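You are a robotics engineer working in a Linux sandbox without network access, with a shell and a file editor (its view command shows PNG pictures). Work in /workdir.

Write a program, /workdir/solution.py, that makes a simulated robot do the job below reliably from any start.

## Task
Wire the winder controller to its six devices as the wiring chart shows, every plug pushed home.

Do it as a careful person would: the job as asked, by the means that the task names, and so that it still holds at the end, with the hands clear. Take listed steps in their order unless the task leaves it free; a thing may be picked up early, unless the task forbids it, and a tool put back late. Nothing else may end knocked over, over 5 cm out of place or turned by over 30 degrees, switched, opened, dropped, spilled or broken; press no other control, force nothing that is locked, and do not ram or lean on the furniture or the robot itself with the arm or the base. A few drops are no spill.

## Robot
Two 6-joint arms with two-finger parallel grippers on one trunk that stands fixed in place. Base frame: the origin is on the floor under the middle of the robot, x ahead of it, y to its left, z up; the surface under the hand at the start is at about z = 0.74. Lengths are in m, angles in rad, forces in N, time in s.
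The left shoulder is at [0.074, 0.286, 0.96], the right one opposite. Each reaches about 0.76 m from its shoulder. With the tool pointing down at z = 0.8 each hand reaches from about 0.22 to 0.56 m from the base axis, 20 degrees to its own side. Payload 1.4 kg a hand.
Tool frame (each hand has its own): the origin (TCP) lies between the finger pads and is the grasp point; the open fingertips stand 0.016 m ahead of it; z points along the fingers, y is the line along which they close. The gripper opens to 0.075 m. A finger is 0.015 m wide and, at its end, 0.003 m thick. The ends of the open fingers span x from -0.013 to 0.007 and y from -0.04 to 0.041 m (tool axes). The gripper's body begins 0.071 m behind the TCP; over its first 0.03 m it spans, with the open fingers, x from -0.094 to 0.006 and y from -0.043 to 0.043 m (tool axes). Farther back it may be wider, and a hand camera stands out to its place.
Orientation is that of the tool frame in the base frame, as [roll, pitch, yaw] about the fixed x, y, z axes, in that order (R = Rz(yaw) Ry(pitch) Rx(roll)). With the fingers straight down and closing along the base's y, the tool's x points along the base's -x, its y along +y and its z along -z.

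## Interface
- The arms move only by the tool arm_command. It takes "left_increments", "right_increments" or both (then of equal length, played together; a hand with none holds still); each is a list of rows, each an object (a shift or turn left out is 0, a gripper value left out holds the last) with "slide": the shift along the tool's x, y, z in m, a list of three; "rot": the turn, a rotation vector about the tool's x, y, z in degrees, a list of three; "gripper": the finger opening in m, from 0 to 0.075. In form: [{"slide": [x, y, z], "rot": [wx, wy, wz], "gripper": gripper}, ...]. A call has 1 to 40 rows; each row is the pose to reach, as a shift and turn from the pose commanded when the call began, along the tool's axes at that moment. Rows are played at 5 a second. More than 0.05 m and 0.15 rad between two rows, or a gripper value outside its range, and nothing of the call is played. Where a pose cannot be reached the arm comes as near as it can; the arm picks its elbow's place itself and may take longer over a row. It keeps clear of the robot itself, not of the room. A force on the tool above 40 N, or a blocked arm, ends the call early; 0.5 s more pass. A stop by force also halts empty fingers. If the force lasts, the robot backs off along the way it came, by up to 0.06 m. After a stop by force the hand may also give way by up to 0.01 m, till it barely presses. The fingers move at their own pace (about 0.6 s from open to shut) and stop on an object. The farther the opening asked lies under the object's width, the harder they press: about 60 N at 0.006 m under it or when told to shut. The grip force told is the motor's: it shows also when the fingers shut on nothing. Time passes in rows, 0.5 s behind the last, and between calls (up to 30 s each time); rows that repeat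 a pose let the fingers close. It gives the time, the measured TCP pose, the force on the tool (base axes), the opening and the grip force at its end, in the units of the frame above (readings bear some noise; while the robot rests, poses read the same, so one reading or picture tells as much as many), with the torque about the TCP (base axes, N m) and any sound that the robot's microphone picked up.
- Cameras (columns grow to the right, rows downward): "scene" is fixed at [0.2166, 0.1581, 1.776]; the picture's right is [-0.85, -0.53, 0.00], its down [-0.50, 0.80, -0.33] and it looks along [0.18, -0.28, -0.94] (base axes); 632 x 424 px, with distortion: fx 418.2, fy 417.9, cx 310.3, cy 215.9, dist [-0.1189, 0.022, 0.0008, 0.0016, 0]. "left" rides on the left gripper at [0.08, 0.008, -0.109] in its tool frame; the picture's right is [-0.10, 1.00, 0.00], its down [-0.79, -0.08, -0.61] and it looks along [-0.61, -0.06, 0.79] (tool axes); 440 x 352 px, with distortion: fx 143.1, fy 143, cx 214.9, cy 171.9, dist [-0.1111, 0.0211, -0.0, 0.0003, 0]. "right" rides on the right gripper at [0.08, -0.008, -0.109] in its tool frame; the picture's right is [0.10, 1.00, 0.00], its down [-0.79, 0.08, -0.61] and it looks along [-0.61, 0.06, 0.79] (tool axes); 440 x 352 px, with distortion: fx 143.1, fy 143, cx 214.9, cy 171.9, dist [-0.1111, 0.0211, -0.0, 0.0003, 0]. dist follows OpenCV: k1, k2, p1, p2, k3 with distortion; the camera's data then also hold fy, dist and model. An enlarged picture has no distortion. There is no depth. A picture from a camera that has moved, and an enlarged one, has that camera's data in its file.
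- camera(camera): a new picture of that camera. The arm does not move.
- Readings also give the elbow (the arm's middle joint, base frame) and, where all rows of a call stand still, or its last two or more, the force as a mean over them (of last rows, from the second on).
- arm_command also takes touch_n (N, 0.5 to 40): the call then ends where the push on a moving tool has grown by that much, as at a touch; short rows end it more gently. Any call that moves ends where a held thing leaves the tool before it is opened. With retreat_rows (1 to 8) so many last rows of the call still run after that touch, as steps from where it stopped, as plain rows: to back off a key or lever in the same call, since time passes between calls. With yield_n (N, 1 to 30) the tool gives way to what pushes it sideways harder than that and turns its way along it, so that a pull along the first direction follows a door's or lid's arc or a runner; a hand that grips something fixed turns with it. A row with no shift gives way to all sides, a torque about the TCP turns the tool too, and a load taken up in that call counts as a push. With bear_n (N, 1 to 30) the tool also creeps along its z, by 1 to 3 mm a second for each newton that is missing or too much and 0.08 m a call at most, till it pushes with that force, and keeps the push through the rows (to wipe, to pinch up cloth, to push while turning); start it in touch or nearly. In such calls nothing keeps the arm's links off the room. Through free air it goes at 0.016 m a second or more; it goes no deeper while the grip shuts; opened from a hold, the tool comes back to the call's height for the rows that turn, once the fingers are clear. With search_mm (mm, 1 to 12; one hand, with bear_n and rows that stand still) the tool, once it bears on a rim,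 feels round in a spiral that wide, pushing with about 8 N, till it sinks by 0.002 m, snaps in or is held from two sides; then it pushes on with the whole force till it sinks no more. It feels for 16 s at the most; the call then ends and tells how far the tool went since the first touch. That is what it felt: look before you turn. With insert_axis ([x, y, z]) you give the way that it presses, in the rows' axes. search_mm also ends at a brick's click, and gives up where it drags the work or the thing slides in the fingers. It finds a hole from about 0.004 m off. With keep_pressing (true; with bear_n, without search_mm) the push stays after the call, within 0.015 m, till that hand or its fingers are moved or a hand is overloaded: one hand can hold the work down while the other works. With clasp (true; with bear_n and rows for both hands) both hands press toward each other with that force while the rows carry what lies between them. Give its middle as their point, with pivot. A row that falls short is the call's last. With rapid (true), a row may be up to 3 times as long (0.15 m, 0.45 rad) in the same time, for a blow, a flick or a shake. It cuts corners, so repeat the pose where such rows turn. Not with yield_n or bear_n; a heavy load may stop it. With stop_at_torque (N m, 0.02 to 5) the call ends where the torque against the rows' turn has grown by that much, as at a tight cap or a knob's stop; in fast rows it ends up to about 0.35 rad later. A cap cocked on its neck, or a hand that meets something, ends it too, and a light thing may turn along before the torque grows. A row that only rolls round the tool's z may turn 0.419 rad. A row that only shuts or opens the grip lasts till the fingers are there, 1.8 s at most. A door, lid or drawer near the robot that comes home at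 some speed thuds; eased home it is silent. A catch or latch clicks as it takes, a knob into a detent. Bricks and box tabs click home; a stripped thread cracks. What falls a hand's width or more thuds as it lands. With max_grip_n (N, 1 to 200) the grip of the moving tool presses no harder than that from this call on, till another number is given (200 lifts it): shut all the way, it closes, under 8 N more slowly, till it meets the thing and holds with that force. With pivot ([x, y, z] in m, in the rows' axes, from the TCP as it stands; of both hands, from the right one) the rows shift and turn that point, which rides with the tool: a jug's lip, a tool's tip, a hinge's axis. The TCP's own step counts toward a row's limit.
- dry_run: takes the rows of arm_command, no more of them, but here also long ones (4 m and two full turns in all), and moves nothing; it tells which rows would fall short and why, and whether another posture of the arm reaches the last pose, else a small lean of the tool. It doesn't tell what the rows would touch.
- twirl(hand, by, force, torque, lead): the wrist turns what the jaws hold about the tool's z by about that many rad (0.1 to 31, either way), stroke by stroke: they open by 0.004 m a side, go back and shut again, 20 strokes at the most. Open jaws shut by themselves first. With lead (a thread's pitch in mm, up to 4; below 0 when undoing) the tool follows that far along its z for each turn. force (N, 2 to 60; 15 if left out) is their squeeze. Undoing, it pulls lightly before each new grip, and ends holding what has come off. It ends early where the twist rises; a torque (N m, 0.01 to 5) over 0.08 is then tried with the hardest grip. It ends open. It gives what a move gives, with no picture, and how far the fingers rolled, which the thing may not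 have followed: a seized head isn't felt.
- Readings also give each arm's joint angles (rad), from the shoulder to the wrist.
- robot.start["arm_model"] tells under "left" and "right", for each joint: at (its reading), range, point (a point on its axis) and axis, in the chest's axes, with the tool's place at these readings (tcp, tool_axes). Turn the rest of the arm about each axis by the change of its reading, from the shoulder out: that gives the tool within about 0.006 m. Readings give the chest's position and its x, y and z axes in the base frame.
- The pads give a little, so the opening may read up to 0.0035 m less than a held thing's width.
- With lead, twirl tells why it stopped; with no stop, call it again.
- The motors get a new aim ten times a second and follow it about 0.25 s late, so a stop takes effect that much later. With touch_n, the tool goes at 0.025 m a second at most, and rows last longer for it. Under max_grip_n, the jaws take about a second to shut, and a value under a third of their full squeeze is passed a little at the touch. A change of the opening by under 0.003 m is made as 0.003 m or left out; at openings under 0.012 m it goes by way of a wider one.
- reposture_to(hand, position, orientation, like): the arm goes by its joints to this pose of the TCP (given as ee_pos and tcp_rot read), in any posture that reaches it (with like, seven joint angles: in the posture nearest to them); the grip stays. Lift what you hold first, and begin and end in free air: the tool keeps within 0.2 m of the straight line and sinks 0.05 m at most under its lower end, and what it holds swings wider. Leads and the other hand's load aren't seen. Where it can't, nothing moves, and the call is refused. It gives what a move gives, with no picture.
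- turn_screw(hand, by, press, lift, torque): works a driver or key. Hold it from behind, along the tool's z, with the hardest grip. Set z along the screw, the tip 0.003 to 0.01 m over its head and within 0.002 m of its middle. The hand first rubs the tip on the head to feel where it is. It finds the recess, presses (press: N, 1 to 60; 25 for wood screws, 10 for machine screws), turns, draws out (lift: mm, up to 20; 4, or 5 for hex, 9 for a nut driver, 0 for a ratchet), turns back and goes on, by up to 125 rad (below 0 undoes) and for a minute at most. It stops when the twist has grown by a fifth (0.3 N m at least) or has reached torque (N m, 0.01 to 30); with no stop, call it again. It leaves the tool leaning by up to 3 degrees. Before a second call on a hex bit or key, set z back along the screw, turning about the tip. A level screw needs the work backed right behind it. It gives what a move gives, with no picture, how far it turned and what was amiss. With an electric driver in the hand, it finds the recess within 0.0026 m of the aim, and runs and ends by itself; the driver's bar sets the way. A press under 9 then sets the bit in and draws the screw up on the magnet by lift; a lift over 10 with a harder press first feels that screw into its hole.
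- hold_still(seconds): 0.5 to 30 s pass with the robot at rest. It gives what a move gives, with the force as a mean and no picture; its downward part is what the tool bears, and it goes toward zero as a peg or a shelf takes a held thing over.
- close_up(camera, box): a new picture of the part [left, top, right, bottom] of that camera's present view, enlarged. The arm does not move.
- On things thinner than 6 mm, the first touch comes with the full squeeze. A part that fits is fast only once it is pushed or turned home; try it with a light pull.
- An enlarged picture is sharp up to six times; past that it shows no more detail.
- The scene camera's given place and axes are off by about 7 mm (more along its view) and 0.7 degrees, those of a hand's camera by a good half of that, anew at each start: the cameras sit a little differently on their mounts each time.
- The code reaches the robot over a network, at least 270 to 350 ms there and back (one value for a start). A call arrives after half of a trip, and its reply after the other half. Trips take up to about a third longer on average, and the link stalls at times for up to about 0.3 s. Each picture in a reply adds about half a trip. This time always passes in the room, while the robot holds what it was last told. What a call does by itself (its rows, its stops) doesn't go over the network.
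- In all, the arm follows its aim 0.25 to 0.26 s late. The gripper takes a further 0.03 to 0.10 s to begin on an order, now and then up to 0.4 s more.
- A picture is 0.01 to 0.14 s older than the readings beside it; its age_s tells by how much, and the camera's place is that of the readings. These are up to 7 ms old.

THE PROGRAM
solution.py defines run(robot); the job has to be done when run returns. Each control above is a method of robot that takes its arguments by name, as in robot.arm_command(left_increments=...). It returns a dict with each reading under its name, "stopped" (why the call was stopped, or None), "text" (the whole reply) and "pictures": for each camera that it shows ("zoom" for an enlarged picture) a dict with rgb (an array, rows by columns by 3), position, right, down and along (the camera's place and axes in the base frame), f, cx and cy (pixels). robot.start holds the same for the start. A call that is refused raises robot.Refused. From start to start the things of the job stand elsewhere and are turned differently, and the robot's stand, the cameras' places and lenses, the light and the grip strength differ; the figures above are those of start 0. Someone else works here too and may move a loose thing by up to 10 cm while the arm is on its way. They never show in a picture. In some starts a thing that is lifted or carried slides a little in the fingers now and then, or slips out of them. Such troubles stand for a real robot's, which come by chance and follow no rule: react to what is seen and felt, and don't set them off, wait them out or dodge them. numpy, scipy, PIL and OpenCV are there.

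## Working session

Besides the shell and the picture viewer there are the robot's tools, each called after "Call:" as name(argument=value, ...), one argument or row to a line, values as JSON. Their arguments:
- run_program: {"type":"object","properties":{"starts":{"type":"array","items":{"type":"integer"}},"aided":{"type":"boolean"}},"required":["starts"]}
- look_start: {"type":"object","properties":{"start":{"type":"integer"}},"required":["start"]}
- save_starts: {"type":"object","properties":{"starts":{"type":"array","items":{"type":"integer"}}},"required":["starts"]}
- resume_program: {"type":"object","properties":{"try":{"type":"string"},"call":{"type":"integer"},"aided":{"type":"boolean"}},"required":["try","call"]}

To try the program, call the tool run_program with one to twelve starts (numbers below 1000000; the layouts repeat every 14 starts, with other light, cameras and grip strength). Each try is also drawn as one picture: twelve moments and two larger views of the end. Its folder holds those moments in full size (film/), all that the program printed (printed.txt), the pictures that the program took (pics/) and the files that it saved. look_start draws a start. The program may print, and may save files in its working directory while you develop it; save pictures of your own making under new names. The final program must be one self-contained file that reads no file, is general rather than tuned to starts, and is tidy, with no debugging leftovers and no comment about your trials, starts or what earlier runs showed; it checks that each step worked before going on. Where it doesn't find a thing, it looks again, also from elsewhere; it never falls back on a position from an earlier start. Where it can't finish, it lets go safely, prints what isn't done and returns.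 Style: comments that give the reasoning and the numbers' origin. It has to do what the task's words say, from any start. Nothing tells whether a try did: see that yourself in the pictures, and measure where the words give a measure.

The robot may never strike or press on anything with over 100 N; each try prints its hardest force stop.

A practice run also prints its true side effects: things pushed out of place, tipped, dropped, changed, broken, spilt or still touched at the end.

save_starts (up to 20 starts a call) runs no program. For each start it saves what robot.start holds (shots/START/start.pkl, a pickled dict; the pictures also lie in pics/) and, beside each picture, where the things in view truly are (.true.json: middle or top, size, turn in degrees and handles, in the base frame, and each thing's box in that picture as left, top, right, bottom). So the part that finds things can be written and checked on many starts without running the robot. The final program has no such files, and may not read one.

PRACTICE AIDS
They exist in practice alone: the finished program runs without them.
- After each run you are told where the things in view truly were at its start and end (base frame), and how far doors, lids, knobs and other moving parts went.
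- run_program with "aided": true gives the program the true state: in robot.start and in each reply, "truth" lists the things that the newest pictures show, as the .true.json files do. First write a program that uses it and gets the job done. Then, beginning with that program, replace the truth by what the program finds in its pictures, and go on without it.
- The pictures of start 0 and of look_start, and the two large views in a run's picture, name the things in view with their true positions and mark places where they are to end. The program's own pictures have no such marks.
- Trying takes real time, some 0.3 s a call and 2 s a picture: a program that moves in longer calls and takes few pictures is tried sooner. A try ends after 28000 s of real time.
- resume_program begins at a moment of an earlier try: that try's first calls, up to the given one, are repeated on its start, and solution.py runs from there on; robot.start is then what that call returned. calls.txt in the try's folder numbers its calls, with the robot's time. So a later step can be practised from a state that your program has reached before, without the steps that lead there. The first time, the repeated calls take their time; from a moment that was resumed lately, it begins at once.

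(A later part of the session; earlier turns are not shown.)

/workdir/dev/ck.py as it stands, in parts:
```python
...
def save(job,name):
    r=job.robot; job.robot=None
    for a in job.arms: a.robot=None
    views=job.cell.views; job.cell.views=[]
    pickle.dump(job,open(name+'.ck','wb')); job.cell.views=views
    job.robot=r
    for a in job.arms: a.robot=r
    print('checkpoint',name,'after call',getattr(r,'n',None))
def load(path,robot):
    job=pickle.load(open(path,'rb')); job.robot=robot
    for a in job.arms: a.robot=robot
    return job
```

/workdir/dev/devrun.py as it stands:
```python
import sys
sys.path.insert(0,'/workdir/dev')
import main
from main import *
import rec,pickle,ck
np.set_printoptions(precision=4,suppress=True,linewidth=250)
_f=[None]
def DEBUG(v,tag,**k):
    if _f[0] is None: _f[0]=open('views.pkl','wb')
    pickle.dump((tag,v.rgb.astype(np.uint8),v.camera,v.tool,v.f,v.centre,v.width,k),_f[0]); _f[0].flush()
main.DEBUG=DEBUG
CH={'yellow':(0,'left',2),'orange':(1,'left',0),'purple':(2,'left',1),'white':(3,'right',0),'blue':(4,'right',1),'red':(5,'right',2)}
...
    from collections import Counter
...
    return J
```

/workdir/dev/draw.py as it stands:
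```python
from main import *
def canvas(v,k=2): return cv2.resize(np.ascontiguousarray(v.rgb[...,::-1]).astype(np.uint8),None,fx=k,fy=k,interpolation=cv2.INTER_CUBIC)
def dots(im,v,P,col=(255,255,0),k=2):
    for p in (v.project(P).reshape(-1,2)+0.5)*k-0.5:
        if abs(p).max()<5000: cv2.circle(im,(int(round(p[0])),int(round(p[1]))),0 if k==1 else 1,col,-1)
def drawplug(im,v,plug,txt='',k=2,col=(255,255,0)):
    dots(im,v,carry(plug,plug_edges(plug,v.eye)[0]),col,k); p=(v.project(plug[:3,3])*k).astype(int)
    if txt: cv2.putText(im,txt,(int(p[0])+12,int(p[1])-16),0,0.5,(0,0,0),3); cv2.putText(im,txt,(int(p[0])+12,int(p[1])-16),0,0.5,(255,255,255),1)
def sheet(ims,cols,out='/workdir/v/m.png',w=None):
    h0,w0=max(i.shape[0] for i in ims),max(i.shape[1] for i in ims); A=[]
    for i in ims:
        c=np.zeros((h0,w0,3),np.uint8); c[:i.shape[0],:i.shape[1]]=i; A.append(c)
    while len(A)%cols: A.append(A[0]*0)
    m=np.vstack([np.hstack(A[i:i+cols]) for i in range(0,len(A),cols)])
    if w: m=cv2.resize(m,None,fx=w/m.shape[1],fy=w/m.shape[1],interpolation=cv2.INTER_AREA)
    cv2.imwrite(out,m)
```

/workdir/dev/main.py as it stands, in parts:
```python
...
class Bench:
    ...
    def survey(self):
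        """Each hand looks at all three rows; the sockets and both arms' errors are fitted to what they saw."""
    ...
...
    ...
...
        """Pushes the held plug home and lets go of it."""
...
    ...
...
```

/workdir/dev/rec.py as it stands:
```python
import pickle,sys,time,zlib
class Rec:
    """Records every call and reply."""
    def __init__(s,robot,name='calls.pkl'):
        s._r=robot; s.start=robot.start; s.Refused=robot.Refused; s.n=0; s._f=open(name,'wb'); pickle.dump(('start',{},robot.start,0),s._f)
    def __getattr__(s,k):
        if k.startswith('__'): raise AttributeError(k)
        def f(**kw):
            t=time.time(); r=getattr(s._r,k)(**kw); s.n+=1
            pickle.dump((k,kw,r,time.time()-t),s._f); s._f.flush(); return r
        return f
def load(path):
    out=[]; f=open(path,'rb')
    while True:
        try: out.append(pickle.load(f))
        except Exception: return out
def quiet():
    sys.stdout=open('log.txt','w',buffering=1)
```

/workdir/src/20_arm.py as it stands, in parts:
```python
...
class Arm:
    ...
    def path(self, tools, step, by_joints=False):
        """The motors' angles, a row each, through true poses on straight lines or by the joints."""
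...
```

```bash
        plugs = [(seat(self.socket(name)), *PLUG_BOX) for name in self.seated]
        return Boxes([SHOULDER_PLATE, *furniture(self.cell), *plugs])

    def before_controller(self, back, side):
        """Places on the bench, by their distance from the controller's face and to the left of its middle."""
        return carry(self.cell.row_frame("controller"), np.stack(np.broadcast_arrays(-back, side, LYING_Z - SOCKET_Z), -1))

    def travel(self, arm, goal, opening=None, held=None, tether=None, step=0.04):
        """Takes the hand to a pose by the shortest of some ways that keeps clear.

        held: a plug's frame in the tool's; tether: a point, and how far from it the hand may get.
        """
        other = self.arms[arm is self.left]
        if not other.parked and goal is not arm.rest:
            self.park(other)
        points = hand_points(arm, max(arm.width, opening or 0))
        if held is not None:
            points = np.concatenate([points, carry(held, PLUG_POINTS)])
        # Loose plugs and the cords' arches count as a layer over the bench.
        obstacles = Boxes([*self.fixed().boxes, (np.eye(4), (-1, -2, 0), (2, 2, BENCH_Z + 0.03))])
        start = arm.tool
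        ends = obstacles.clearance(np.array([start, goal]), points)
        best = math.inf, None
        for rise, by_joints, detour in itertools.product((0, 0.03, 0.07, 0.12, 0.2), (False, True), (0, 0.05, 0.12)):
            height = min(start[2, 3], goal[2, 3]) + rise
            first, last = (shifted(end, UP * max(0.0, height - end[2, 3])) for end in (start, goal))
            middle = between(first, last, 0.5)
            middle = shifted(middle, detour * unit(flat(BENCH_MIDDLE - 0.05 * AHEAD - middle[:3, 3])))
            vias = [first, *([middle] if detour else []), last, goal]
            length = sum(gap(a, b)[0] for a, b in zip([start, *vias], vias)) + 0.02 * by_joints
            if length < best[0]:
                path = arm.path(vias, step, by_joints)
                cost = length + self.way_cost(arm, path, obstacles, points, ends, tether)
                best = min(best, (cost, path), key=lambda item: item[0])
        if best[0] > 50:
            raise Trouble(f"no clear way for the {arm.side} hand")
        if not arm.run(best[1], opening):
            raise Trouble(f"the {arm.side} hand was stopped on its way: {arm.reply['stopped']}")
        arm.resync()

    @staticmethod
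    def way_cost(arm, path, obstacles, points, ends, tether):
        """In m of detour. Near its ends a way need have no more room than they have."""
        path = np.concatenate([[arm.solve(arm.tool)], path])
        steps = np.abs(np.diff(path, axis=0)).max()
        tools = arm.reached(np.linspace(path[:-1], path[1:], 3)[1:].swapaxes(0, 1).reshape(-1, 6))
        if steps > 0.5 or arm.room(tools).min() < min(0.01, arm.room(arm.tool) - 0.01):
            return 100.0
        if tether:
            drawn = norm(tools[:, :3, 3] - tether[0])
            if drawn.max() > max(tether[1], drawn[0] + 0.003, drawn[-1] + 0.003):
                return 100.0
        away = norm(tools[:, None, :3, 3] - [arm.tool[:3, 3], tools[-1, :3, 3]])
        wanted = np.minimum(0.03, (ends + 0.3 * away).min(1) - 0.002)
        lack = np.maximum(wanted - obstacles.clearance(tools, points), 0).max()
        return 100.0 if lack > 0.018 else 20 * lack + max(0.0, steps - 0.2)

    def park(self, arm):
        self.travel(arm, arm.rest)
        arm.parked = True

    def view_of(self, arm, point, heading, slant, distance, zoom):
        """A picture of a point from a slant, with the fingers open; None where the arm cannot get there."""
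        tool = arm.viewpoint(point, heading, slant, distance)
        if tool is None:
            return None
        self.travel(arm, tool, FULL_OPEN)
        return arm.look(point, zoom)

    def find_row(self, arm, row, slant, distance, zoom):
        """Looks till a picture shows the row whole: again at the rings it saw, else along the bench for some."""
        heading = ROW_HEADING[row]
        inward, along = level(heading), level(heading + rad(90))
        first = (self.cell.row_frame(row)[:3, 3] if row in self.cell.rows
                 else BENCH_MIDDLE + inward * (0.14 if row == "controller" else 0.34))
        aims = [first + a * inward + b * along for a, b in ((0, 0), (0, 0.1), (0, -0.1), (0.1, 0), (-0.1, 0))]
        for attempt in range(8):
            aim = aims.pop(0) if aims else first
            view = self.view_of(arm, aim, heading + rad(12 * (attempt // 2 % 3) * (-1) ** attempt),
                                rad(slant), distance, zoom * 0.95 ** attempt)
            if view is not None:
                if row in self.cell.add(view):
                    return view
                rings = [carry(view.camera, ring[1]) for ring in view.rings if ring[0] == row]
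                if rings:                          # their middle lies toward the missing ones, as seen from the aim
                    aims.insert(0, np.r_[(1.5 * np.mean(rings, 0) - 0.5 * aim)[:2], SOCKET_Z])
        raise Trouble(f"the {row} sockets were not found")

    def survey(self):
        """Each hand looks at all three rows; the sockets and both arms' errors are fitted to what they saw."""
        # Row, swing off its heading and slant (degrees), distance, zoom. A swung look need not show the row whole.
        looks = {self.right: [("controller", 0, 62, 0.36, 1.9), ("controller", 20, 52, 0.3, 2), ("right", 0, 52, 0.3, 2),
                              ("right", 30, 48, 0.28, 2), ("left", 0, 60, 0.4, 2.4)],
                 self.left: [("right", 0, 62, 0.45, 3), ("controller", -20, 62, 0.34, 1.9), ("left", 0, 46, 0.3, 2),
                             ("left", -35, 50, 0.3, 2)]}
        for arm in looks:
            tips = []
            for row, swing, slant, distance, zoom in looks[arm]:
                if swing == 0:
                    self.find_row(arm, row, slant, distance, zoom)
                elif view := self.view_of(arm, self.cell.row_frame(row)[:3, 3], ROW_HEADING[row] + rad(swing),
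                                          rad(slant), distance, zoom):
                    self.cell.add(view)
                if len(tips) < 3:
                    tips.append(arm.look(carry(arm.tool, finger_apexes(0).mean(0)), 4))
            rays = find_apexes(tips)
            if rays is not None:
                self.cell.apexes[arm] = finger_apexes(tips[0].width), rays
        misfit = self.cell.fit()
        for view in self.cell.views:
            self.note_plugs(view)
        print(f"survey: misfit {misfit:.2f}", {row: np.round(numbers, 3).tolist() for row, numbers in self.cell.rows.items()})

    def hidden(self, view):
        """The pixels of the controller, chart and devices, and of the fingers."""
        return hull_mask(view, Boxes(furniture(self.cell)).solids(), 2) | masks_of(view)["fingers"]

    def note_plugs(self, view):
        """Brings the list of loose plugs up to date with what a view shows."""
        hidden = hull_mask(view, self.fixed().solids()[1:], 1)

        def in_sight(plug):
            pixels = view.project(carry(plug, [[TAIL, 0, 0], [0, 0, 0], [NUT_FRONT, 0, 0]]))
            covered = pick_pixels(view, hidden | masks_of(view)["fingers"], pixels, outside=True)
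            return not covered.any() and norm(plug[:3, 3] - view.eye) < 0.45

        view.plugs = {}
        for colour in COLOURS:
            count, known = 2 - len(self.seats(colour)), self.lying[colour]
            # A plug that is partly hidden by a cord is believed only where one was seen before.
            found = [fit_lying(view, plug)[0] for score, plug in (find_plugs(view, colour, hidden) if count else [])
                     if score > (0.4 if any(alike(plug, old) for old in known) else 0.7)]
            unseen = [old for old in known if not in_sight(old) and all(gap(old, plug)[0] > 0.03 for plug in found)]
            view.plugs[colour], self.lying[colour] = found, (found + unseen)[:count]

    def look_down(self, aim, heading=0.0, slant=rad(12)):
        """Notes the plugs round a place on the bench, with the hand that is out if that can get over it."""
        for arm in sorted(self.arms, key=lambda arm: arm.parked):
            view = self.view_of(arm, aim, heading, slant, 0.36, 2)
            if view is not None:
                self.note_plugs(view)
                return view
        return None

    def look_round(self):
        """Two views from above bring the loose plugs and all cords up to date."""
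        hand = min(self.arms, key=lambda arm: arm.parked).tool[:3, 3]
        aims = sorted(self.before_controller(0.12, np.array([0.17, -0.17])), key=lambda aim: norm(aim - hand))
        views = [(view, self.hidden(view)) for aim in aims if (view := self.look_down(aim))]
        middle = self.cell.row_frame("controller")
        for colour in COLOURS:
            points, eyes = [np.zeros((0, 3))], [np.zeros((0, 3))]
            for view, hidden in views:
                seen = cord_points(view, colour, hidden)
                back, side, _ = carry(inverse(middle), seen).T
                points.append(seen[(-0.31 < back) & (back < 0.15) & (np.abs(side) < 0.48)])
                eyes.append(0 * points[-1] + view.eye)
            self.cords[colour] = raise_arches(np.concatenate(points), np.concatenate(eyes), self.seats(colour))
        # A cord that runs over a plug is as much in the way as an arch.
        self.crossings = np.reshape([plug[:3, 3] + 0.012 * UP for view, hidden in views for colour in COLOURS
                                     for plug in view.plugs[colour] if crossed(view, colour, plug, hidden)], (-1, 3))
        for view, hidden in views:
            DEBUG(view, "top", lying=self.lying, cords=self.cords, crossings=self.crossings)

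    def search(self, enough):
        """Looks farther out and from aside, till enough has been seen."""
        for back, side, heading, slant in ((0.0, 0.3, 0, 22), (0.2, 0.25, 60, 30), (0.25, 0.0, 0, 5), (0.2, -0.25, -60, 30),
                                           (0.0, -0.3, 0, 22), (0.1, 0.0, 40, 30), (0.1, 0.0, -40, 30)):
            if not enough():
                self.look_down(self.before_controller(back, side), rad(heading), rad(slant))


E
python3 - <<'E'
p='/workdir/src/40_plugs.py'; s=open(p).read()
s=s.replace('''def plug_edges(plug, eye):''','''def alike(plug, other):
    """Whether two sightings are of a plug that hasn't moved, within what a view from above can tell."""
    distance, angle = gap(plug, other)
    return distance < 0.015 and angle < rad(20)


def plug_edges(plug, eye):''')
open(p,'w').write(s)
E
cat > src/70_hands.py <<'E'
# ---- Handling a lead -----------------------------------------------------------------------
PIN_LENGTH = PIN_TIP - NUT_FRONT
PLUG_WIDTH = 0.0135, 0.0165                        # the 16 mm barrel reads 15; a cord caught beside it adds 2.5
CORD_WIDTH = 0.001, 0.0055                         # the pads give, so the 4.4 mm cord reads less
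IN_HAND_SPREAD = np.array([0.004, 0.0007, 0.002, 0.1, 0.03])     # flat pads leave a plug free in their plane only


class Hands(Bench):
    """Taking, laying and plugging in. Each of these checks itself, and raises Trouble if it didn't work."""

    def __init__(self, robot):
        super().__init__(robot)
        self.push_force = 16.0                     # N; raised to what the plugs turn out to need

    def pinch(self, arm, tool, grasp, narrow, widths):
        """Goes down to a grasp's pose, shuts the fingers and lifts."""
        # The fingers narrow while their tips are still above any cord that lies alongside, so as not to catch it.
        above = shifted(tool, max(0.0, grasp.depth - 0.001) * UP)
        arm.follow([shifted(tool, HOVER / 2), above, above], grasp.opening, step=0.01)
        short = arm.tool[2, 3] - above[2, 3]
        if short < 0.005:
            arm.grip(narrow)
            arm.follow([shifted(tool, -0.001 * UP)] * 2)
            arm.grip(0.0)
        print("  down", np.round((arm.tool - tool)[:3, 3] * 1000, 1), f"short {short * 1000:.1f} width {arm.width * 1000:.1f}")
        if not widths[0] < arm.width < widths[1]:
            DEBUG(arm.look(tool[:3, 3], 3.5), "bad grip")
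            self.let_go(arm, UP)
            raise Trouble("the fingers were held up" if short >= 0.005 else "the fingers shut on the wrong thing")
        arm.follow([shifted(arm.tool, HOVER)], step=0.02)

    def take_plug(self, arm, colour, plug, grasp):
        """Picks a plug up and gives its frame in the tool's."""
        self.travel(arm, shifted(plug @ grasp.take, HOVER), 0.045)
        view = arm.look(plug[:3, 3], 3.5)
        self.note_plugs(view)
        DEBUG(view, "hover", plug=(view.plugs[colour] or [plug])[0])
        near = [other for other in view.plugs[colour] if alike(plug, other)]
        if not near:
            raise Trouble(f"the {colour} plug is no longer where it was seen")
        print("  plug", np.round(near[0][:3, 3] * 1000, 1), "moved", np.round((near[0] - plug)[:3, 3] * 1000, 1))
        self.pinch(arm, near[0] @ grasp.take, grasp, 2 * BARREL_RADIUS + 0.002, PLUG_WIDTH)
        self.lying[colour] = [other for other in self.lying[colour] if other is not near[0]]
        return self.held_plug(arm, colour, inverse(grasp.hold))[0]

    def take_cord(self, arm, colour, stretch, grasp):
        """Picks a cord up at a straight stretch."""
        self.travel(arm, shifted(stretch @ grasp.take, HOVER), 0.045)
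        view = arm.look(stretch[:3, 3], 2.5)
        DEBUG(view, "cord", plug=stretch)
        seen = straight_stretch(cord_points(view, colour, self.hidden(view)), stretch[:3, 3])
        if seen is None or abs(seen[:3, 0] @ stretch[:3, 0]) < 0.9:
            raise Trouble(f"the {colour} cord is no longer where it was seen")
        self.pinch(arm, shifted(stretch, seen[:3, 3] - stretch[:3, 3]) @ grasp.take, grasp, 0.013, CORD_WIDTH)

    def held_plug(self, arm, colour, held, point=None):
        """Looks how the plug lies in the fingers: its frame in the tool's, and the view."""
        self.check_hold(arm, PLUG_WIDTH)
        expected = arm.tool @ held
        view = arm.look(expected[:3, 3] if point is None else point, 4)
        plug, share = fit_plug(view, expected, expected, IN_HAND_SPREAD)
        moved = inverse(expected) @ plug
        print("  in hand", np.round(moved[:3, 3] * 1000, 1), np.round(np.degrees(turn_vector(moved[:3, :3])), 1), f"{share:.2f}", arm.width)
        DEBUG(view, "held", plug=plug)
        return inverse(view.tool) @ plug, view

    @staticmethod
    def check_hold(arm, widths):
        if arm.width < widths[0]:
            raise Trouble("the lead slipped out of the fingers")

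    def let_go(self, arm, way):
        """Opens the fingers with no load on them, and draws the hand back."""
        here = arm.tool
        arm.grip(0.028)
        arm.follow([shifted(here, 0.045 * way)], step=0.025)
        arm.resync()

    def put_down(self, arm, held, plug, tether=None):
        """Lays the held plug on the bench and lets go of it."""
        tool = plug @ inverse(held)
        self.travel(arm, shifted(tool, HOVER), held=held, tether=tether)
        arm.follow([shifted(tool, 0.002 * UP)], step=0.015)
        self.let_go(arm, UP)

    def lay(self, arm, length, spot, end, held=None, tether=None):
        """Draws the lead out from under other cords by lifting it till it hangs, and lays it down on top of them.

        The plug at that length from the hand lands on the spot; the hand ends at the end pose.
        """
        widths = CORD_WIDTH if held is None else PLUG_WIDTH
        here, away = arm.tool, flat(end[:3, 3] - spot)
        if length > 0.3:
            first, top = (hoisted(arm, over, length) for over in (here[:3, 3], spot))
        else:
            first, top = (pose(tool[:3, :3], flat(over) + (BENCH_Z + 0.05 + length) * UP)
                          for tool, over in ((here, here[:3, 3]), (end, spot)))
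        # A hand that sinks as fast as it moves off leaves the lead straight, and neither drags nor pushes its plug.
        sunk = min(0.6 * length, norm(away))
        share = min(1.0, (sunk + 0.05) / (top[2, 3] - end[2, 3]))
        halfway = pose(between(top, end, share)[:3, :3], flat(spot) + sunk * unit(away) + (BENCH_Z + length - sunk) * UP)
        for tool, step in ((first, 0.04), (top, 0.025), (shifted(top, -0.045 * UP), 0.025), (halfway, 0.035), (end, 0.035)):
            if tool is end or (arm.room(tool) > 0.03 and not (tether and norm(tool[:3, 3] - tether[0]) > tether[1])):
                self.travel(arm, tool, held=held, tether=tether, step=step)
                self.check_hold(arm, widths)
                FILM(self, "lay")
            else:
                print("  lay: pose left out", np.round(tool[:3, 3], 3), arm.room(tool))

    def insert(self, arm, colour, name, held, tether):
        """Pushes the held plug home and lets go of it."""
        socket = self.socket(name)
        cost, roll = push_cost(arm, socket, inverse(held), self.fixed())
        if cost > 50:
            raise Trouble(f"the {colour} plug cannot be pushed home as it is held")

        def tool_at(depth):
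            """The tool's pose with the pin's tip so far inside the socket."""
            return seat(socket) @ back_by(PIN_LENGTH - np.asarray(depth)) @ rolled(roll) @ inverse(held)

        def tip():
            return carry(inverse(socket) @ arm.tool @ held, PIN_TIP * AHEAD)

        def press(tools, forces):
            path = arm.solve(np.asarray(tools))
            done = arm.run(path, winding=arm.winding(path, held[:3, 3], np.outer(forces, socket[:3, 0])))
            print(f"  press {forces[-1]:.0f}: tip", np.round(tip() * 1000, 1), "rot", np.round(np.degrees(turn_vector((inverse(socket) @ arm.tool @ held @ rolled(-roll))[:3, :3])), 1),
                  "F", np.round(arm.force @ socket[:3, :3], 1), arm.heard, (arm.reply["stopped"] or "")[:60])
            return done

        self.travel(arm, tool_at(PIN_LENGTH - LEAD_IN), held=held, tether=tether)
        # Bearing with 8 N, the tip reads up to 4 mm deep on the rim, and over 6 mm in the hole.
        for radius, in_hole in ((0.003, 0.0045), (0.004, 0.0035), (0.003, 0.0025), (0.005, 0.0025)):
            arm.follow([tool_at(-0.008)], step=0.01)
            held, view = self.held_plug(arm, colour, held, socket[:3, 3])
            plug = view.tool @ held
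            seen, score = fit_socket(view, name[0], socket, finger_mask(view) | hull_mask(view, plug_solids(plug), 1))
            print("  socket", np.round((inverse(socket) @ seen)[:3, 3] * 1000, 1), f"{score:.2f}", "tip", np.round(tip() * 1000, 1))
            DEBUG(view, "near", plug=plug, socket=seen)
            if score > 0.7:
                socket = seen
            # A spiral out and back in, bearing lightly on the face, lets the pin drop into the hole.
            count = round(radius / 0.000125)
            turns = np.arange(count) * 2 * math.pi / 7
            radii = radius * np.interp(np.arange(count), [-1, 0.75 * count, count - 1], [0, 1, 0])
            spiral = shifted(tool_at(0.005), apply(socket[:3, :3], radii[:, None] * np.column_stack([0 * turns, np.cos(turns), np.sin(turns)])))
            press([tool_at(-0.003), tool_at(0.001), *spiral, *[tool_at(0.008)] * 2], [0, 1.5, *[3] * count, 8, 8])
            snapped = "snap" in arm.heard
            if tip()[0] > in_hole and not snapped:
                for force in self.push_force + np.array([0, 3, 6, 10]):
                    done = press([tool_at(PIN_LENGTH)] * 3, [force] * 3)
                    snapped = "snap" in arm.heard
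                    if snapped or not done:
                        break
            # A light pull: a plug that is home stays and reads over 9 mm deep, any other comes out to under 5.
            press([tool_at(0.002)] * 3, [0.0] * 3)
            if tip()[0] > (0.006 if snapped else 0.008):
                self.seated[name] = colour
                return self.let_go(arm, -arm.tool[:3, 2])
            arm.follow([tool_at(-0.025)], step=0.02)
        raise Trouble(f"the {colour} plug did not go home")


E
rm src/70_job.py; cat > src/80_job.py <<'E'
# ---- Choosing what to do next ----------------------------------------------------------------
# A plug taken straight into a socket; spot is where the lead's other plug is laid, if that is loose too.
Connection = namedtuple("Connection", "cost arm colour name plug grasp spot")
# A lead held at a plug or a stretch of cord and laid down anew, so that one of its plugs lands as given.
Relaying = namedtuple("Relaying", "cost arm colour hold grasp at_plug length landing end tether")
PLAIN_GRASP = Grasp(35, 0, 0, False)
TURNED_ROUND = pose(turn(UP, math.pi), np.zeros(3))


def cheapest(steps):
    return min((step for step in steps if step and step.cost < 50), key=lambda step: step.cost, default=None)


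def distance_to(points, others):
    """For each point, how far off the nearest of the others is, as seen from above."""
    return cdist(points[:, :2], others[:, :2]).min(1, initial=1.0)


class Job(Hands):
    def __init__(self, robot):
        super().__init__(robot)
        self.wiring = {}                           # colour -> the names of its two sockets
        self.pushes = {}                           # (arm, socket name) -> the cost of pushing, for each grasp
        self.misses = []                           # where picks have failed
        self.setbacks = Counter()                  # colour -> steps that did not seat a plug

    def empty(self, colour):
        return [name for name in self.wiring[colour] if name not in self.seated]

    def push_costs(self, arm, name):
        if (arm.side, name) not in self.pushes:
            others = [(seat(self.socket(other)), *PLUG_BOX) for names in self.wiring.values() for other in names if other != name]
            fixed = Boxes([SHOULDER_PLATE, *furniture(self.cell), *others])
            # Tilted by 35 degrees the hand is clear of the face, and its camera still of the bench.
            by_tilt = {grasp.tilt: push_cost(arm, self.socket(name), grasp.hold, fixed)[0] + abs(grasp.tilt - PLAIN_GRASP.tilt) / rad(15)
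                       for grasp in GRASPS if not (grasp.roll or grasp.swing or grasp.flipped)}
            self.pushes[arm.side, name] = np.array([by_tilt[grasp.tilt] + 100 * grasp.flipped for grasp in GRASPS])
        return self.pushes[arm.side, name]

    def raised(self, but=None):
        points = np.concatenate([self.crossings, *(points for colour, points in self.cords.items() if colour != but)])
        return points[points[:, 2] > RAISED_Z]

    def take_costs(self, arm, plug, grasps):
        loose = Boxes([(other, *PLUG_BOX) for plugs in self.lying.values() for other in plugs
                       if other is not plug and gap(other, plug)[0] < 0.1])
        missed = sum(norm(plug[:3, 3] - place) < 0.015 for place in self.misses)
        return take_costs(arm, plug, grasps, self.fixed(), loose, self.raised()) + 22 * missed

    def spots(self):
        """Places to lay a plug: between the rows of devices, and no nearer to the bench's edge than they are."""
        back, side = np.meshgrid(np.arange(0.07, 0.27, 0.015), np.arange(-0.26, 0.27, 0.02))
        return self.before_controller(back.ravel(), side.ravel())

    def landing_costs(self, colour, plugs, name):
        """How badly placed each of these plugs would be, to be taken into the named socket."""
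        middles = plugs[:, :3, 3]
        tools = plugs @ PLAIN_GRASP.take
        costs = np.min([reach_cost(arm, tools, shifted(tools, HOVER)) + self.push_costs(arm, name).min()
                        + shortfall(Boxes([SHOULDER_PLATE]).clearance(shifted(tools, HOVER), hand_points(arm, 0.02)[::4]), 0.005, 0.03)
                        for arm in self.arms], 0) - min(self.push_costs(arm, name).min() for arm in self.arms)
        others = [plug[:3, 3] for other in COLOURS if other != colour for plug in self.lying[other]]
        tall = np.vstack([self.raised(colour), *others])
        cords = np.concatenate([points for other, points in self.cords.items() if other != colour])
        # A plug lands within some 30 mm of its aim; the hand camera needs room behind it.
        costs += 2 * np.minimum(shortfall(distance_to(middles, tall), 0.02, 0.07), 10)
        costs += np.minimum(shortfall(distance_to(middles - 0.13 * plugs[:, :3, 0], self.raised(colour)), 0.0, 0.03), 4) / 2
        costs += np.minimum(shortfall(distance_to(middles, cords), 0.0, 0.025), 4) / 3
        loops = [final_loop(*(seat(self.socket(name)) for name in self.wiring[other]))
                 for other in COLOURS if other != colour and len(self.seats(other)) == 1]
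        return costs + np.minimum(shortfall(distance_to(middles, np.vstack([np.zeros((0, 3)), *loops])), 0.02, 0.07), 6)

    @staticmethod
    def harm(colour, tracks, usable):
        """The cost of a cord along each track: it may cover plugs that can still be taken, or a lead's last one."""
        costs = np.zeros(len(tracks))
        for other, plugs in usable.items():
            if other != colour and plugs:
                nearest = np.array([norm(flat(tracks - plug[:3, 3])).min(1) for plug in plugs])
                covered = np.clip((0.06 - nearest) / 0.04, 0, 1)
                costs += covered.sum(0) + 14 * covered.prod(0)
        return costs

    def connections(self):
        """For each lead, the cheapest way to take one of its plugs straight into a socket, if there is one."""
        ways = {colour: [] for colour in COLOURS if self.empty(colour)}
        for colour, arm in itertools.product(ways, self.arms):
            names = [name for name in self.empty(colour) if self.push_costs(arm, name).min() < 50]
            for plug in self.lying[colour] if names else []:
                takes = self.take_costs(arm, plug, GRASPS)
                for name in names:
                    costs = takes + self.push_costs(arm, name)
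                    # Changing hands takes time.
                    ways[colour].append(Connection(costs.min() + arm.parked, arm, colour, name, plug, GRASPS[costs.argmin()], None))
        usable = {colour: [plug for plug in self.lying[colour] if any(way.plug is plug and way.cost < 20 for way in ways[colour])]
                  for colour in ways}
        return {colour: cheapest(self.with_cord(way, usable) for way in ways[colour] if way.cost < 50) for colour in ways}

    def with_cord(self, way, usable):
        """Adds to a connection what its cord will cost, and where the lead's other plug is to land."""
        home, (other,) = seat(self.socket(way.name)), (name for name in self.wiring[way.colour] if name != way.name)
        if other in self.seated:
            # Finishing a lead comes first, as it frees the place where its plug lies.
            loop = final_loop(home, seat(self.socket(other)))
            return way._replace(cost=way.cost + self.harm(way.colour, loop[None], usable)[0] - 5)
        spots = self.spots()
        out = flat(spots - home[:3, 3])
        slack, bend = LEAD_SPAN - norm(out), np.abs(angle_about(UP, -home[:3, 0], out))
        keep = (slack > 0) & (slack < 0.2) & (bend < rad(70))
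        spots, out, slack, bend = spots[keep], out[keep], slack[keep], bend[keep]
        tracks = home[:3, 3] + out[:, None] * np.linspace(0, 1, 30)[:, None]
        beyond = norm(flat(hoisted(way.arm, spots, LEAD_SPAN)[:, :3, 3] - spots)) - HANG_BEHIND
        costs = (self.landing_costs(way.colour, frame(spots, unit(out)), other) + self.harm(way.colour, tracks, usable)
                 + (slack / 0.06) ** 2 + (bend / rad(35)) ** 2 + (beyond / 0.03) ** 2)
        return way._replace(cost=way.cost + min(costs.min(), 25), spot=spots[costs.argmin()])

    def holds(self, colour):
        """Ways to get hold of a lead: (frame there, whether it is a plug's, length of lead ahead of it, length behind).

        A cord's frame points toward the plug that is to be laid: the loose one, or of two the farther one.
        """
        points, seats = self.cords[colour], self.seats(colour)
        holds = [(plug, True, 0.0 if seats else LEAD_SPAN) for plug in self.lying[colour]]
        if len(points) > 20:
            start = [*seats, *(plug[:3, 3] for plug in self.lying[colour]), points[norm(points - points.mean(0)).argmax()]][0]
            along = lengths_along(points, start)
            others = np.concatenate([cord for other, cord in self.cords.items() if other != colour])
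            for length in np.arange(0.06, LEAD_SPAN - 0.05, 0.02):
                stretch = straight_stretch(points, points[np.abs(along - length).argmin()])
                if stretch is not None and distance_to(stretch[None, :3, 3], others)[0] > 0.011:
                    local = carry(inverse(stretch), points)
                    near = norm(local) < 0.02
                    onward = bool(seats) or length < LEAD_SPAN / 2
                    if (local[near, 0] @ (along[near] - along[near].mean()) > 0) != onward:
                        stretch = stretch @ TURNED_ROUND
                    holds.append((stretch, False, LEAD_SPAN - length if onward else length))
        return holds

    def relaying(self, colour):
        """The cheapest way to lay a lead anew, so that one of its plugs can be taken."""
        seats, fixed, takes = self.seats(colour), self.fixed(), []
        for (hold, at_plug, length), arm in itertools.product(self.holds(colour), self.arms):
            grasps = GRASPS if at_plug else CORD_GRASPS
            costs = self.take_costs(arm, hold, grasps) + 2 * (not at_plug) + (length / 0.04 if seats else 0)
            takes.append((costs.min(), arm, hold, grasps[costs.argmin()], at_plug, length))
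        spots, ways = self.spots()[::3], level(np.radians(np.arange(0, 360, 30)))
        landings = frame(np.repeat(spots, len(ways), 0), np.tile(ways, (len(spots), 1)))
        placing = self.landing_costs(colour, landings, self.empty(colour)[-1])
        landings, placing = landings[placing < placing.min() + 12], placing[placing < placing.min() + 12]
        steps = []
        for cost, arm, hold, grasp, at_plug, length in sorted(takes, key=lambda take: take[0])[:6]:
            ends = landings @ back_by(length) @ (TURNED_ROUND if at_plug and length else np.eye(4))
            tools = shifted(ends @ grasp.hold, HOVER)
            costs = placing + reach_cost(arm, tools, ends @ grasp.hold) + 100 * (distance_to(ends[:, :3, 3], self.spots()) > 0.04)
            costs[costs < 50] += shortfall(fixed.clearance(tools[costs < 50], hand_points(arm, 0.028)), 0.01, 0.03)
            tether = (seats[0], LEAD_SPAN - length - 0.02) if seats else None
            if tether:
                costs += 100 * (norm(tools[:, :3, 3] - tether[0]) > tether[1])
                # The cord is to run on toward its seat, and not to double back.
                costs += 4 * (1 - dot(landings[:, :3, 0], unit(ends[:, :3, 3] - tether[0])))
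            best = costs.argmin()
            steps.append(Relaying(cost + costs[best], arm, colour, hold, grasp, at_plug, length, landings[best], ends[best], tether))
        return cheapest(steps)

    def take(self, arm, colour, hold, grasp, at_plug=True):
        try:
            return (self.take_plug if at_plug else self.take_cord)(arm, colour, hold, grasp)
        except Trouble:
            self.misses.append(hold[:3, 3])
            raise

    def relay(self, step):
        held = self.take(step.arm, step.colour, step.hold, step.grasp, step.at_plug)
        self.lying[step.colour] = []
        if step.length:
            self.lay(step.arm, step.length, step.landing[:3, 3], shifted(step.end @ step.grasp.hold, HOVER), held, step.tether)
            self.let_go(step.arm, UP)
        else:
            self.put_down(step.arm, held, step.landing, step.tether)

    def connect(self, step):
        arm, colour, home = step.arm, step.colour, seat(self.socket(step.name))
        tether = next(((place, LEAD_SPAN - 0.005) for place in self.seats(colour)), None)
        held = self.take(arm, colour, step.plug, step.grasp)
        roll = rolled(push_cost(arm, self.socket(step.name), inverse(held), self.fixed())[1])
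        try:
            if tether:
                # A long straight run leaves the cord behind its plug, and not across the next sockets.
                for distance in (0.16, 0.12, 0.08):
                    tool = shifted(home @ back_by(distance) @ roll @ inverse(held), 0.035 * UP)
                    if arm.room(tool) > 0.1 and self.fixed().clearance(tool, hand_points(arm, arm.width)) > 0.02:
                        self.travel(arm, tool, held=held, tether=tether)
                        break
            else:
                self.lying[colour] = []
                self.lay(arm, LEAD_SPAN, step.spot, shifted(home @ back_by(LEAD_IN) @ roll @ inverse(held), 0.03 * UP), held)
            self.insert(arm, colour, step.name, held, tether)
        except Trouble:
            if arm.width > PLUG_WIDTH[0]:
                spare = step.plug if tether else shifted(home @ back_by(0.1), (LYING_Z - SOCKET_Z) * UP)
                self.put_down(arm, held, spare, tether)
            raise

    def next_step(self):
        """The cheapest connection; but a lead with no plug to be had is laid anew before it gets buried deeper."""
        steps = []
        for colour, way in self.connections().items():
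            print("   ", colour, way and (round(way.cost, 1), way.arm.side, way.name, np.round(way.plug[:2, 3], 3)))
            if self.setbacks[colour] < 10:
                if way is None:
                    self.search(lambda: self.lying[colour] or len(self.cords[colour]) > 20)
                    way = self.relaying(colour)
                    way = way and way._replace(cost=way.cost / 4 - 5)
                steps.append(way and way._replace(cost=way.cost + 2 * self.setbacks[colour]))
        return min(filter(None, steps), key=lambda step: step.cost, default=None)

    def step(self):
        self.look_round()
        step = self.next_step()
        if step is None:
            return False
        print(type(step).__name__, step.colour, step.arm.side, f"cost {step.cost:.1f}", np.round(np.degrees([step.grasp.tilt, step.grasp.roll, step.grasp.swing])), step.grasp.flipped,
              *((step.name, np.round(step.plug[:2, 3], 3), round(math.degrees(heading_of(step.plug[:3, 0]))), "spot", step.spot) if isinstance(step, Connection)
                else (step.hold[:2, 3], step.at_plug, step.length, "landing", step.landing[:2, 3], step.landing[:2, 0])), "t", step.arm.reply["time"])
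        seated = len(self.seated)
        try:
            (self.connect if isinstance(step, Connection) else self.relay)(step)
        except Trouble as trouble:
            print("TROUBLE", trouble)
            if step.arm.width < 0.02:
                self.let_go(step.arm, UP)
        self.setbacks[step.colour] += len(self.seated) == seated
        return True
E
cat >> dev/devrun.py <<'E'
WIRING={c:(('controller',k),(row,j)) for c,(k,row,j) in CH.items()}
FILMING=[False]
def FILM(job,tag):
    if FILMING[0]:
        r=job.robot.camera(camera='scene'); print('   film',tag,r['time'],[(t['name'],t['centre']) for t in r.get('truth',[]) if FILMING[0] in t['name']])
main.FILM=FILM
def fresh(J):
    from collections import Counter
    for k,v in dict(cords={},wiring=WIRING,pushes={},misses=[],setbacks=Counter()).items():
        if not hasattr(J,k): setattr(J,k,v)
    return J
E
cat > dev/showv.py <<'E'
import sys,pickle; sys.path.insert(0,'/workdir/dev')
from draw import *
BGR=dict(red=(80,80,255),orange=(0,160,255),yellow=(0,255,255),blue=(255,180,80),purple=(255,80,255),white=(255,255,255))
def mk(rec):
    tag,rgb,cam,tool,f,c,w,k=rec
    v=View.__new__(View); v.rgb=rgb.astype(np.float32); v.camera,v.tool,v.f,v.centre,v.width,v.dist=cam,tool,f,c,w,np.zeros(5); return tag,v,k
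def show(recs,cols=3,w=1600,out='/workdir/v/m.png'):
    ims=[]
    for r in recs:
        tag,v,k=mk(r); im=canvas(v)
        if 'plug' in k: drawplug(im,v,k['plug'])
        if 'socket' in k:
            for r_ in (0.0056,0.0094,0.0132,0.0177): dots(im,v,carry(k['socket'],surface(0,r_,CIRCLE)),(255,0,255))
        for c,P in k.get('cords',{}).items():
            if len(P):
                G=P.copy(); G[:,2]=BENCH_Z; dots(im,v,G[P[:,2]>RAISED_Z],BGR[c]); dots(im,v,P,(0,0,0))
        for c,L in k.get('lying',{}).items():
            for p in L: drawplug(im,v,p,c[0])
        for p in k.get('crossings',[]): cv2.circle(im,tuple(int(x) for x in v.project(p)*2),25,(0,0,255),2)
        cv2.putText(im,tag,(5,25),0,0.9,(255,255,0),2); ims.append(im)
    sheet(ims,cols,out,w)
if __name__=='__main__':
    import rec; V=rec.load(sys.argv[1]); a=sys.argv[2:]; V=[(f'{i} '+v[0],*v[1:]) for i,v in enumerate(V)]
    sel=a[1] if len(a)>1 else ':'
    V=V[slice(*[int(x) if x else None for x in sel.split(':')])] if ':' in sel else [V[int(x)] for x in sel.split(',')] if sel[0].isdigit() else [v for v in V if sel in v[0]]
    if len(a)>2: V=V[slice(*[int(x) if x else None for x in a[2].split(':')])]
    show(V,int(a[0]) if a else 3,w=int(a[3]) if len(a)>3 else 1600)
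E
sh dev/build.sh; cat > dev/t30.py <<'E'
from devrun import *
import time,showv
J=fresh(ck.load('/workdir/runs/015_start0/survey.ck',None))
# straight cords between the plugs, to try the planner without pictures
J.cords={c:np.linspace(P[0][:3,3],P[1][:3,3],100)*[1,1,0]+[0,0,BENCH_Z+CORD_RADIUS] for c,P in J.lying.items()}; J.crossings=np.zeros((0,3))
for k in range(2):
    t=time.time(); W=J.connections(); print('cpu',time.time()-t)
for c,w in W.items(): print(c,w and (round(w.cost,1),w.arm.side,w.name,w.plug[:2,3],np.degrees([w.grasp.tilt,w.grasp.roll,w.grasp.swing]),w.spot))
for k,v in J.pushes.items(): print(k,round(v.min(),1),round(np.degrees(GRASPS[v.argmin()].tilt)))
for c in ('blue','yellow'):
    t=time.time(); r=J.relaying(c); print(time.time()-t,r.cost,r.arm.side,r.hold[:2,3],r.at_plug,r.length,r.landing[:2,3],r.landing[:2,0],r.end[:2,3])
E
cd dev && python3 t30.py
```

```text
cpu 1.2141926288604736
cpu 0.5740013122558594
red (np.float64(1.5), 'right', ('right', 2), array([0.3109, 0.1053]), array([35.,  0.,  0.]), array([0.3044, 0.0393, 0.7483]))
orange (np.float64(5.3), 'right', ('left', 0), array([0.3187, 0.2064]), array([35.,  0.,  0.]), array([ 0.347 , -0.2411,  0.7483]))
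yellow (np.float64(8.9), 'left', ('left', 2), array([0.402, 0.046]), array([ 22.,   0., -24.]), array([ 0.3175, -0.1808,  0.7483]))
blue (np.float64(5.7), 'right', ('right', 1), array([ 0.5176, -0.2937]), array([35.,  8., 12.]), array([0.3192, 0.0191, 0.7483]))
purple (np.float64(7.9), 'right', ('left', 1), array([0.4625, 0.0039]), array([35.,  0.,  0.]), array([ 0.4972, -0.2224,  0.7483]))
white (np.float64(1.9), 'right', ('right', 0), array([0.4002, 0.194 ]), array([35.,  0.,  0.]), array([ 0.3639, -0.0212,  0.7483]))
('left', ('controller', 5)) 300.2 35
('left', ('right', 2)) 300.0 35
('right', ('controller', 5)) 0.6 35
('right', ('right', 2)) 0.0 35
('left', ('controller', 1)) 2.9 35
('left', ('left', 0)) 5.6 29
('right', ('controller', 1)) 2.5 35
('right', ('left', 0)) 3.1 35
('left', ('controller', 0)) 2.0 35
('left', ('left', 2)) 3.7 29
('right', ('controller', 0)) 3.7 35
('right', ('left', 2)) 201.8 35
('left', ('controller', 4)) 203.8 40
('left', ('right', 1)) 300.0 35
('right', ('controller', 4)) 0.8 35
('right', ('right', 1)) 0.0 35
('left', ('controller', 2)) 4.5 40
('left', ('left', 1)) 4.7 29
('right', ('controller', 2)) 1.6 35
('right', ('left', 1)) 5.7 35
('left', ('controller', 3)) 7.1 40
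('left', ('right', 0)) 300.0 35
('right', ('controller', 3)) 1.1 35
('right', ('right', 0)) 0.1 35
0.20073223114013672 0.0 left [0.5408 0.1832] True 0.466 [ 0.496  -0.3624] [-0. -1.] [0.496  0.1036]
0.15477871894836426 0.3485524851401248 right [0.402 0.046] True 0.466 [0.4995 0.0576] [0.5   0.866] [ 0.2665 -0.346 ]
```

```bash
cd /workdir && cat > solution.py <<'E'
import sys
sys.path.insert(0,'/workdir/dev')
from devrun import *
def run(robot):
    robot=rec.Rec(robot); rec.quiet()
    J=fresh(ck.load('/workdir/runs/015_start0/survey.ck',robot)); robot.n=32
    FILMING[0]='red'
    for k in range(2):
        J.step(); ck.save(J,f's{k}')
    J.look_round()
E
```

```text
(no output)
```

Call:
resume_program(
  try="015_start0",
  call=32,
  aided=true,
)

```text
start 0: the program crashed; ended at 95 s after 14 calls; force stops 0; side effects: cw yellow lead is still touched; picture: runs/016_start0/film.png
truly, at the start (base frame, m): orange lead middle [0.342, -0.021, 0.743]; orange plug middle [0.319, 0.212, 0.748], turned 5.0 degrees; orange plug middle [0.364, -0.254, 0.748], turned -174.0 degrees; purple lead middle [0.52, -0.221, 0.743]; purple plug middle [0.467, 0.007, 0.748], turned 13.0 degrees; purple plug middle [0.573, -0.448, 0.748], turned -167.0 degrees; yellow lead middle [0.425, -0.181, 0.743]; yellow plug middle [0.401, 0.052, 0.748], turned 6.0 degrees; yellow plug middle [0.448, -0.413, 0.748], turned -175.0 degrees; red lead middle [0.302, -0.123, 0.743]; red plug middle [0.311, 0.111, 0.748], turned -2.0 degrees; red plug middle [0.292, -0.357, 0.748], turned 178.0 degrees; blue lead middle [0.527, -0.051, 0.743]; blue plug middle [0.537, 0.183, 0.748], turned -3.0 degrees; blue plug middle [0.516, -0.284, 0.749], turned 175.0 degrees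; white lead middle [0.416, -0.035, 0.744]
truly, at the end (base frame, m): orange lead middle [0.342, -0.021, 0.743]; orange plug middle [0.319, 0.212, 0.748], turned 5.0 degrees; orange plug middle [0.364, -0.254, 0.748], turned -174.0 degrees; purple lead middle [0.52, -0.221, 0.743]; purple plug middle [0.467, 0.007, 0.748], turned 13.0 degrees; purple plug middle [0.573, -0.449, 0.748], turned -167.0 degrees; yellow lead middle [0.542, -0.336, 1.032]; yellow plug middle [0.545, -0.292, 0.808], turned -27.0 degrees; yellow plug middle [0.496, -0.373, 1.121], turned 71.0 degrees; red lead middle [0.302, -0.123, 0.743]; red plug middle [0.311, 0.111, 0.748], turned -2.0 degrees; red plug middle [0.292, -0.357, 0.748], turned 178.0 degrees; blue lead middle [0.528, -0.051, 0.743]; blue plug middle [0.537, 0.183, 0.748], turned -3.0 degrees; blue plug middle [0.516, -0.284, 0.749], turned 175.0 degrees; white lead middle [0.428, -0.046, 0.743]
Traceback (most recent call last):
  File "solution.py", line 9, in run
    J.step(); ck.save(J,f's{k}')
    ~~~~~~^^
  File "/workdir/dev/main.py", line 1653, in step
    (self.connect if isinstance(step, Connection) else self.relay)(step)
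    ~~~~~~~~~~~~~~~~~~~~~~~~~~~~~~~~~~~~~~~~~~~~~~~~~~~~~~~~~~~~~~^^^^^^
  File "/workdir/dev/main.py", line 1602, in relay
    self.lay(step.arm, step.length, step.landing[:3, 3], shifted(step.end @ step.grasp.hold, HOVER), held, step.tether)
    ~~~~~~~~^^^^^^^^^^^^^^^^^^^^^^^^^^^^^^^^^^^^^^^^^^^^^^^^^^^^^^^^^^^^^^^^^^^^^^^^^^^^^^^^^^^^^^^^^^^^^^^^^^^^^^^^^^^
  File "/workdir/dev/main.py", line 1369, in lay
    FILM(self, "lay")
    ~~~~^^^^^^^^^^^^^
  File "/workdir/dev/devrun.py", line 17, in FILM
    r=job.robot.camera(camera='scene'); print('   film',tag,r['time'],[(t['name'],t['centre']) for t in r.get('truth',[]) if FILMING[0] in t['name']])
                                                            ~^^^^^^^^
KeyError: 'time'
```

```bash
cd /workdir; cat runs/016_start0/log.txt; python3 dev/showv.py runs/016_start0/views.pkl 2 : : 1760
```

```text
    red (np.float64(0.0), 'right', ('right', 2), array([0.311, 0.105]))
    orange (np.float64(3.4), 'right', ('left', 0), array([0.319, 0.206]))
    yellow None
    blue (np.float64(7.7), 'right', ('controller', 4), array([ 0.515, -0.286]))
    purple (np.float64(6.0), 'right', ('left', 1), array([0.47 , 0.008]))
    white (np.float64(1.5), 'right', ('right', 0), array([ 0.416, -0.269]))
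Relaying yellow right cost -4.5 [0. 0. 0.] False [ 0.4429 -0.3501] False 0.386 landing [0.4847 0.0777] [0.5   0.866] t 75.0
  down [ 0.3 -0.4 -0.5] short -1.7 width 2.2
```

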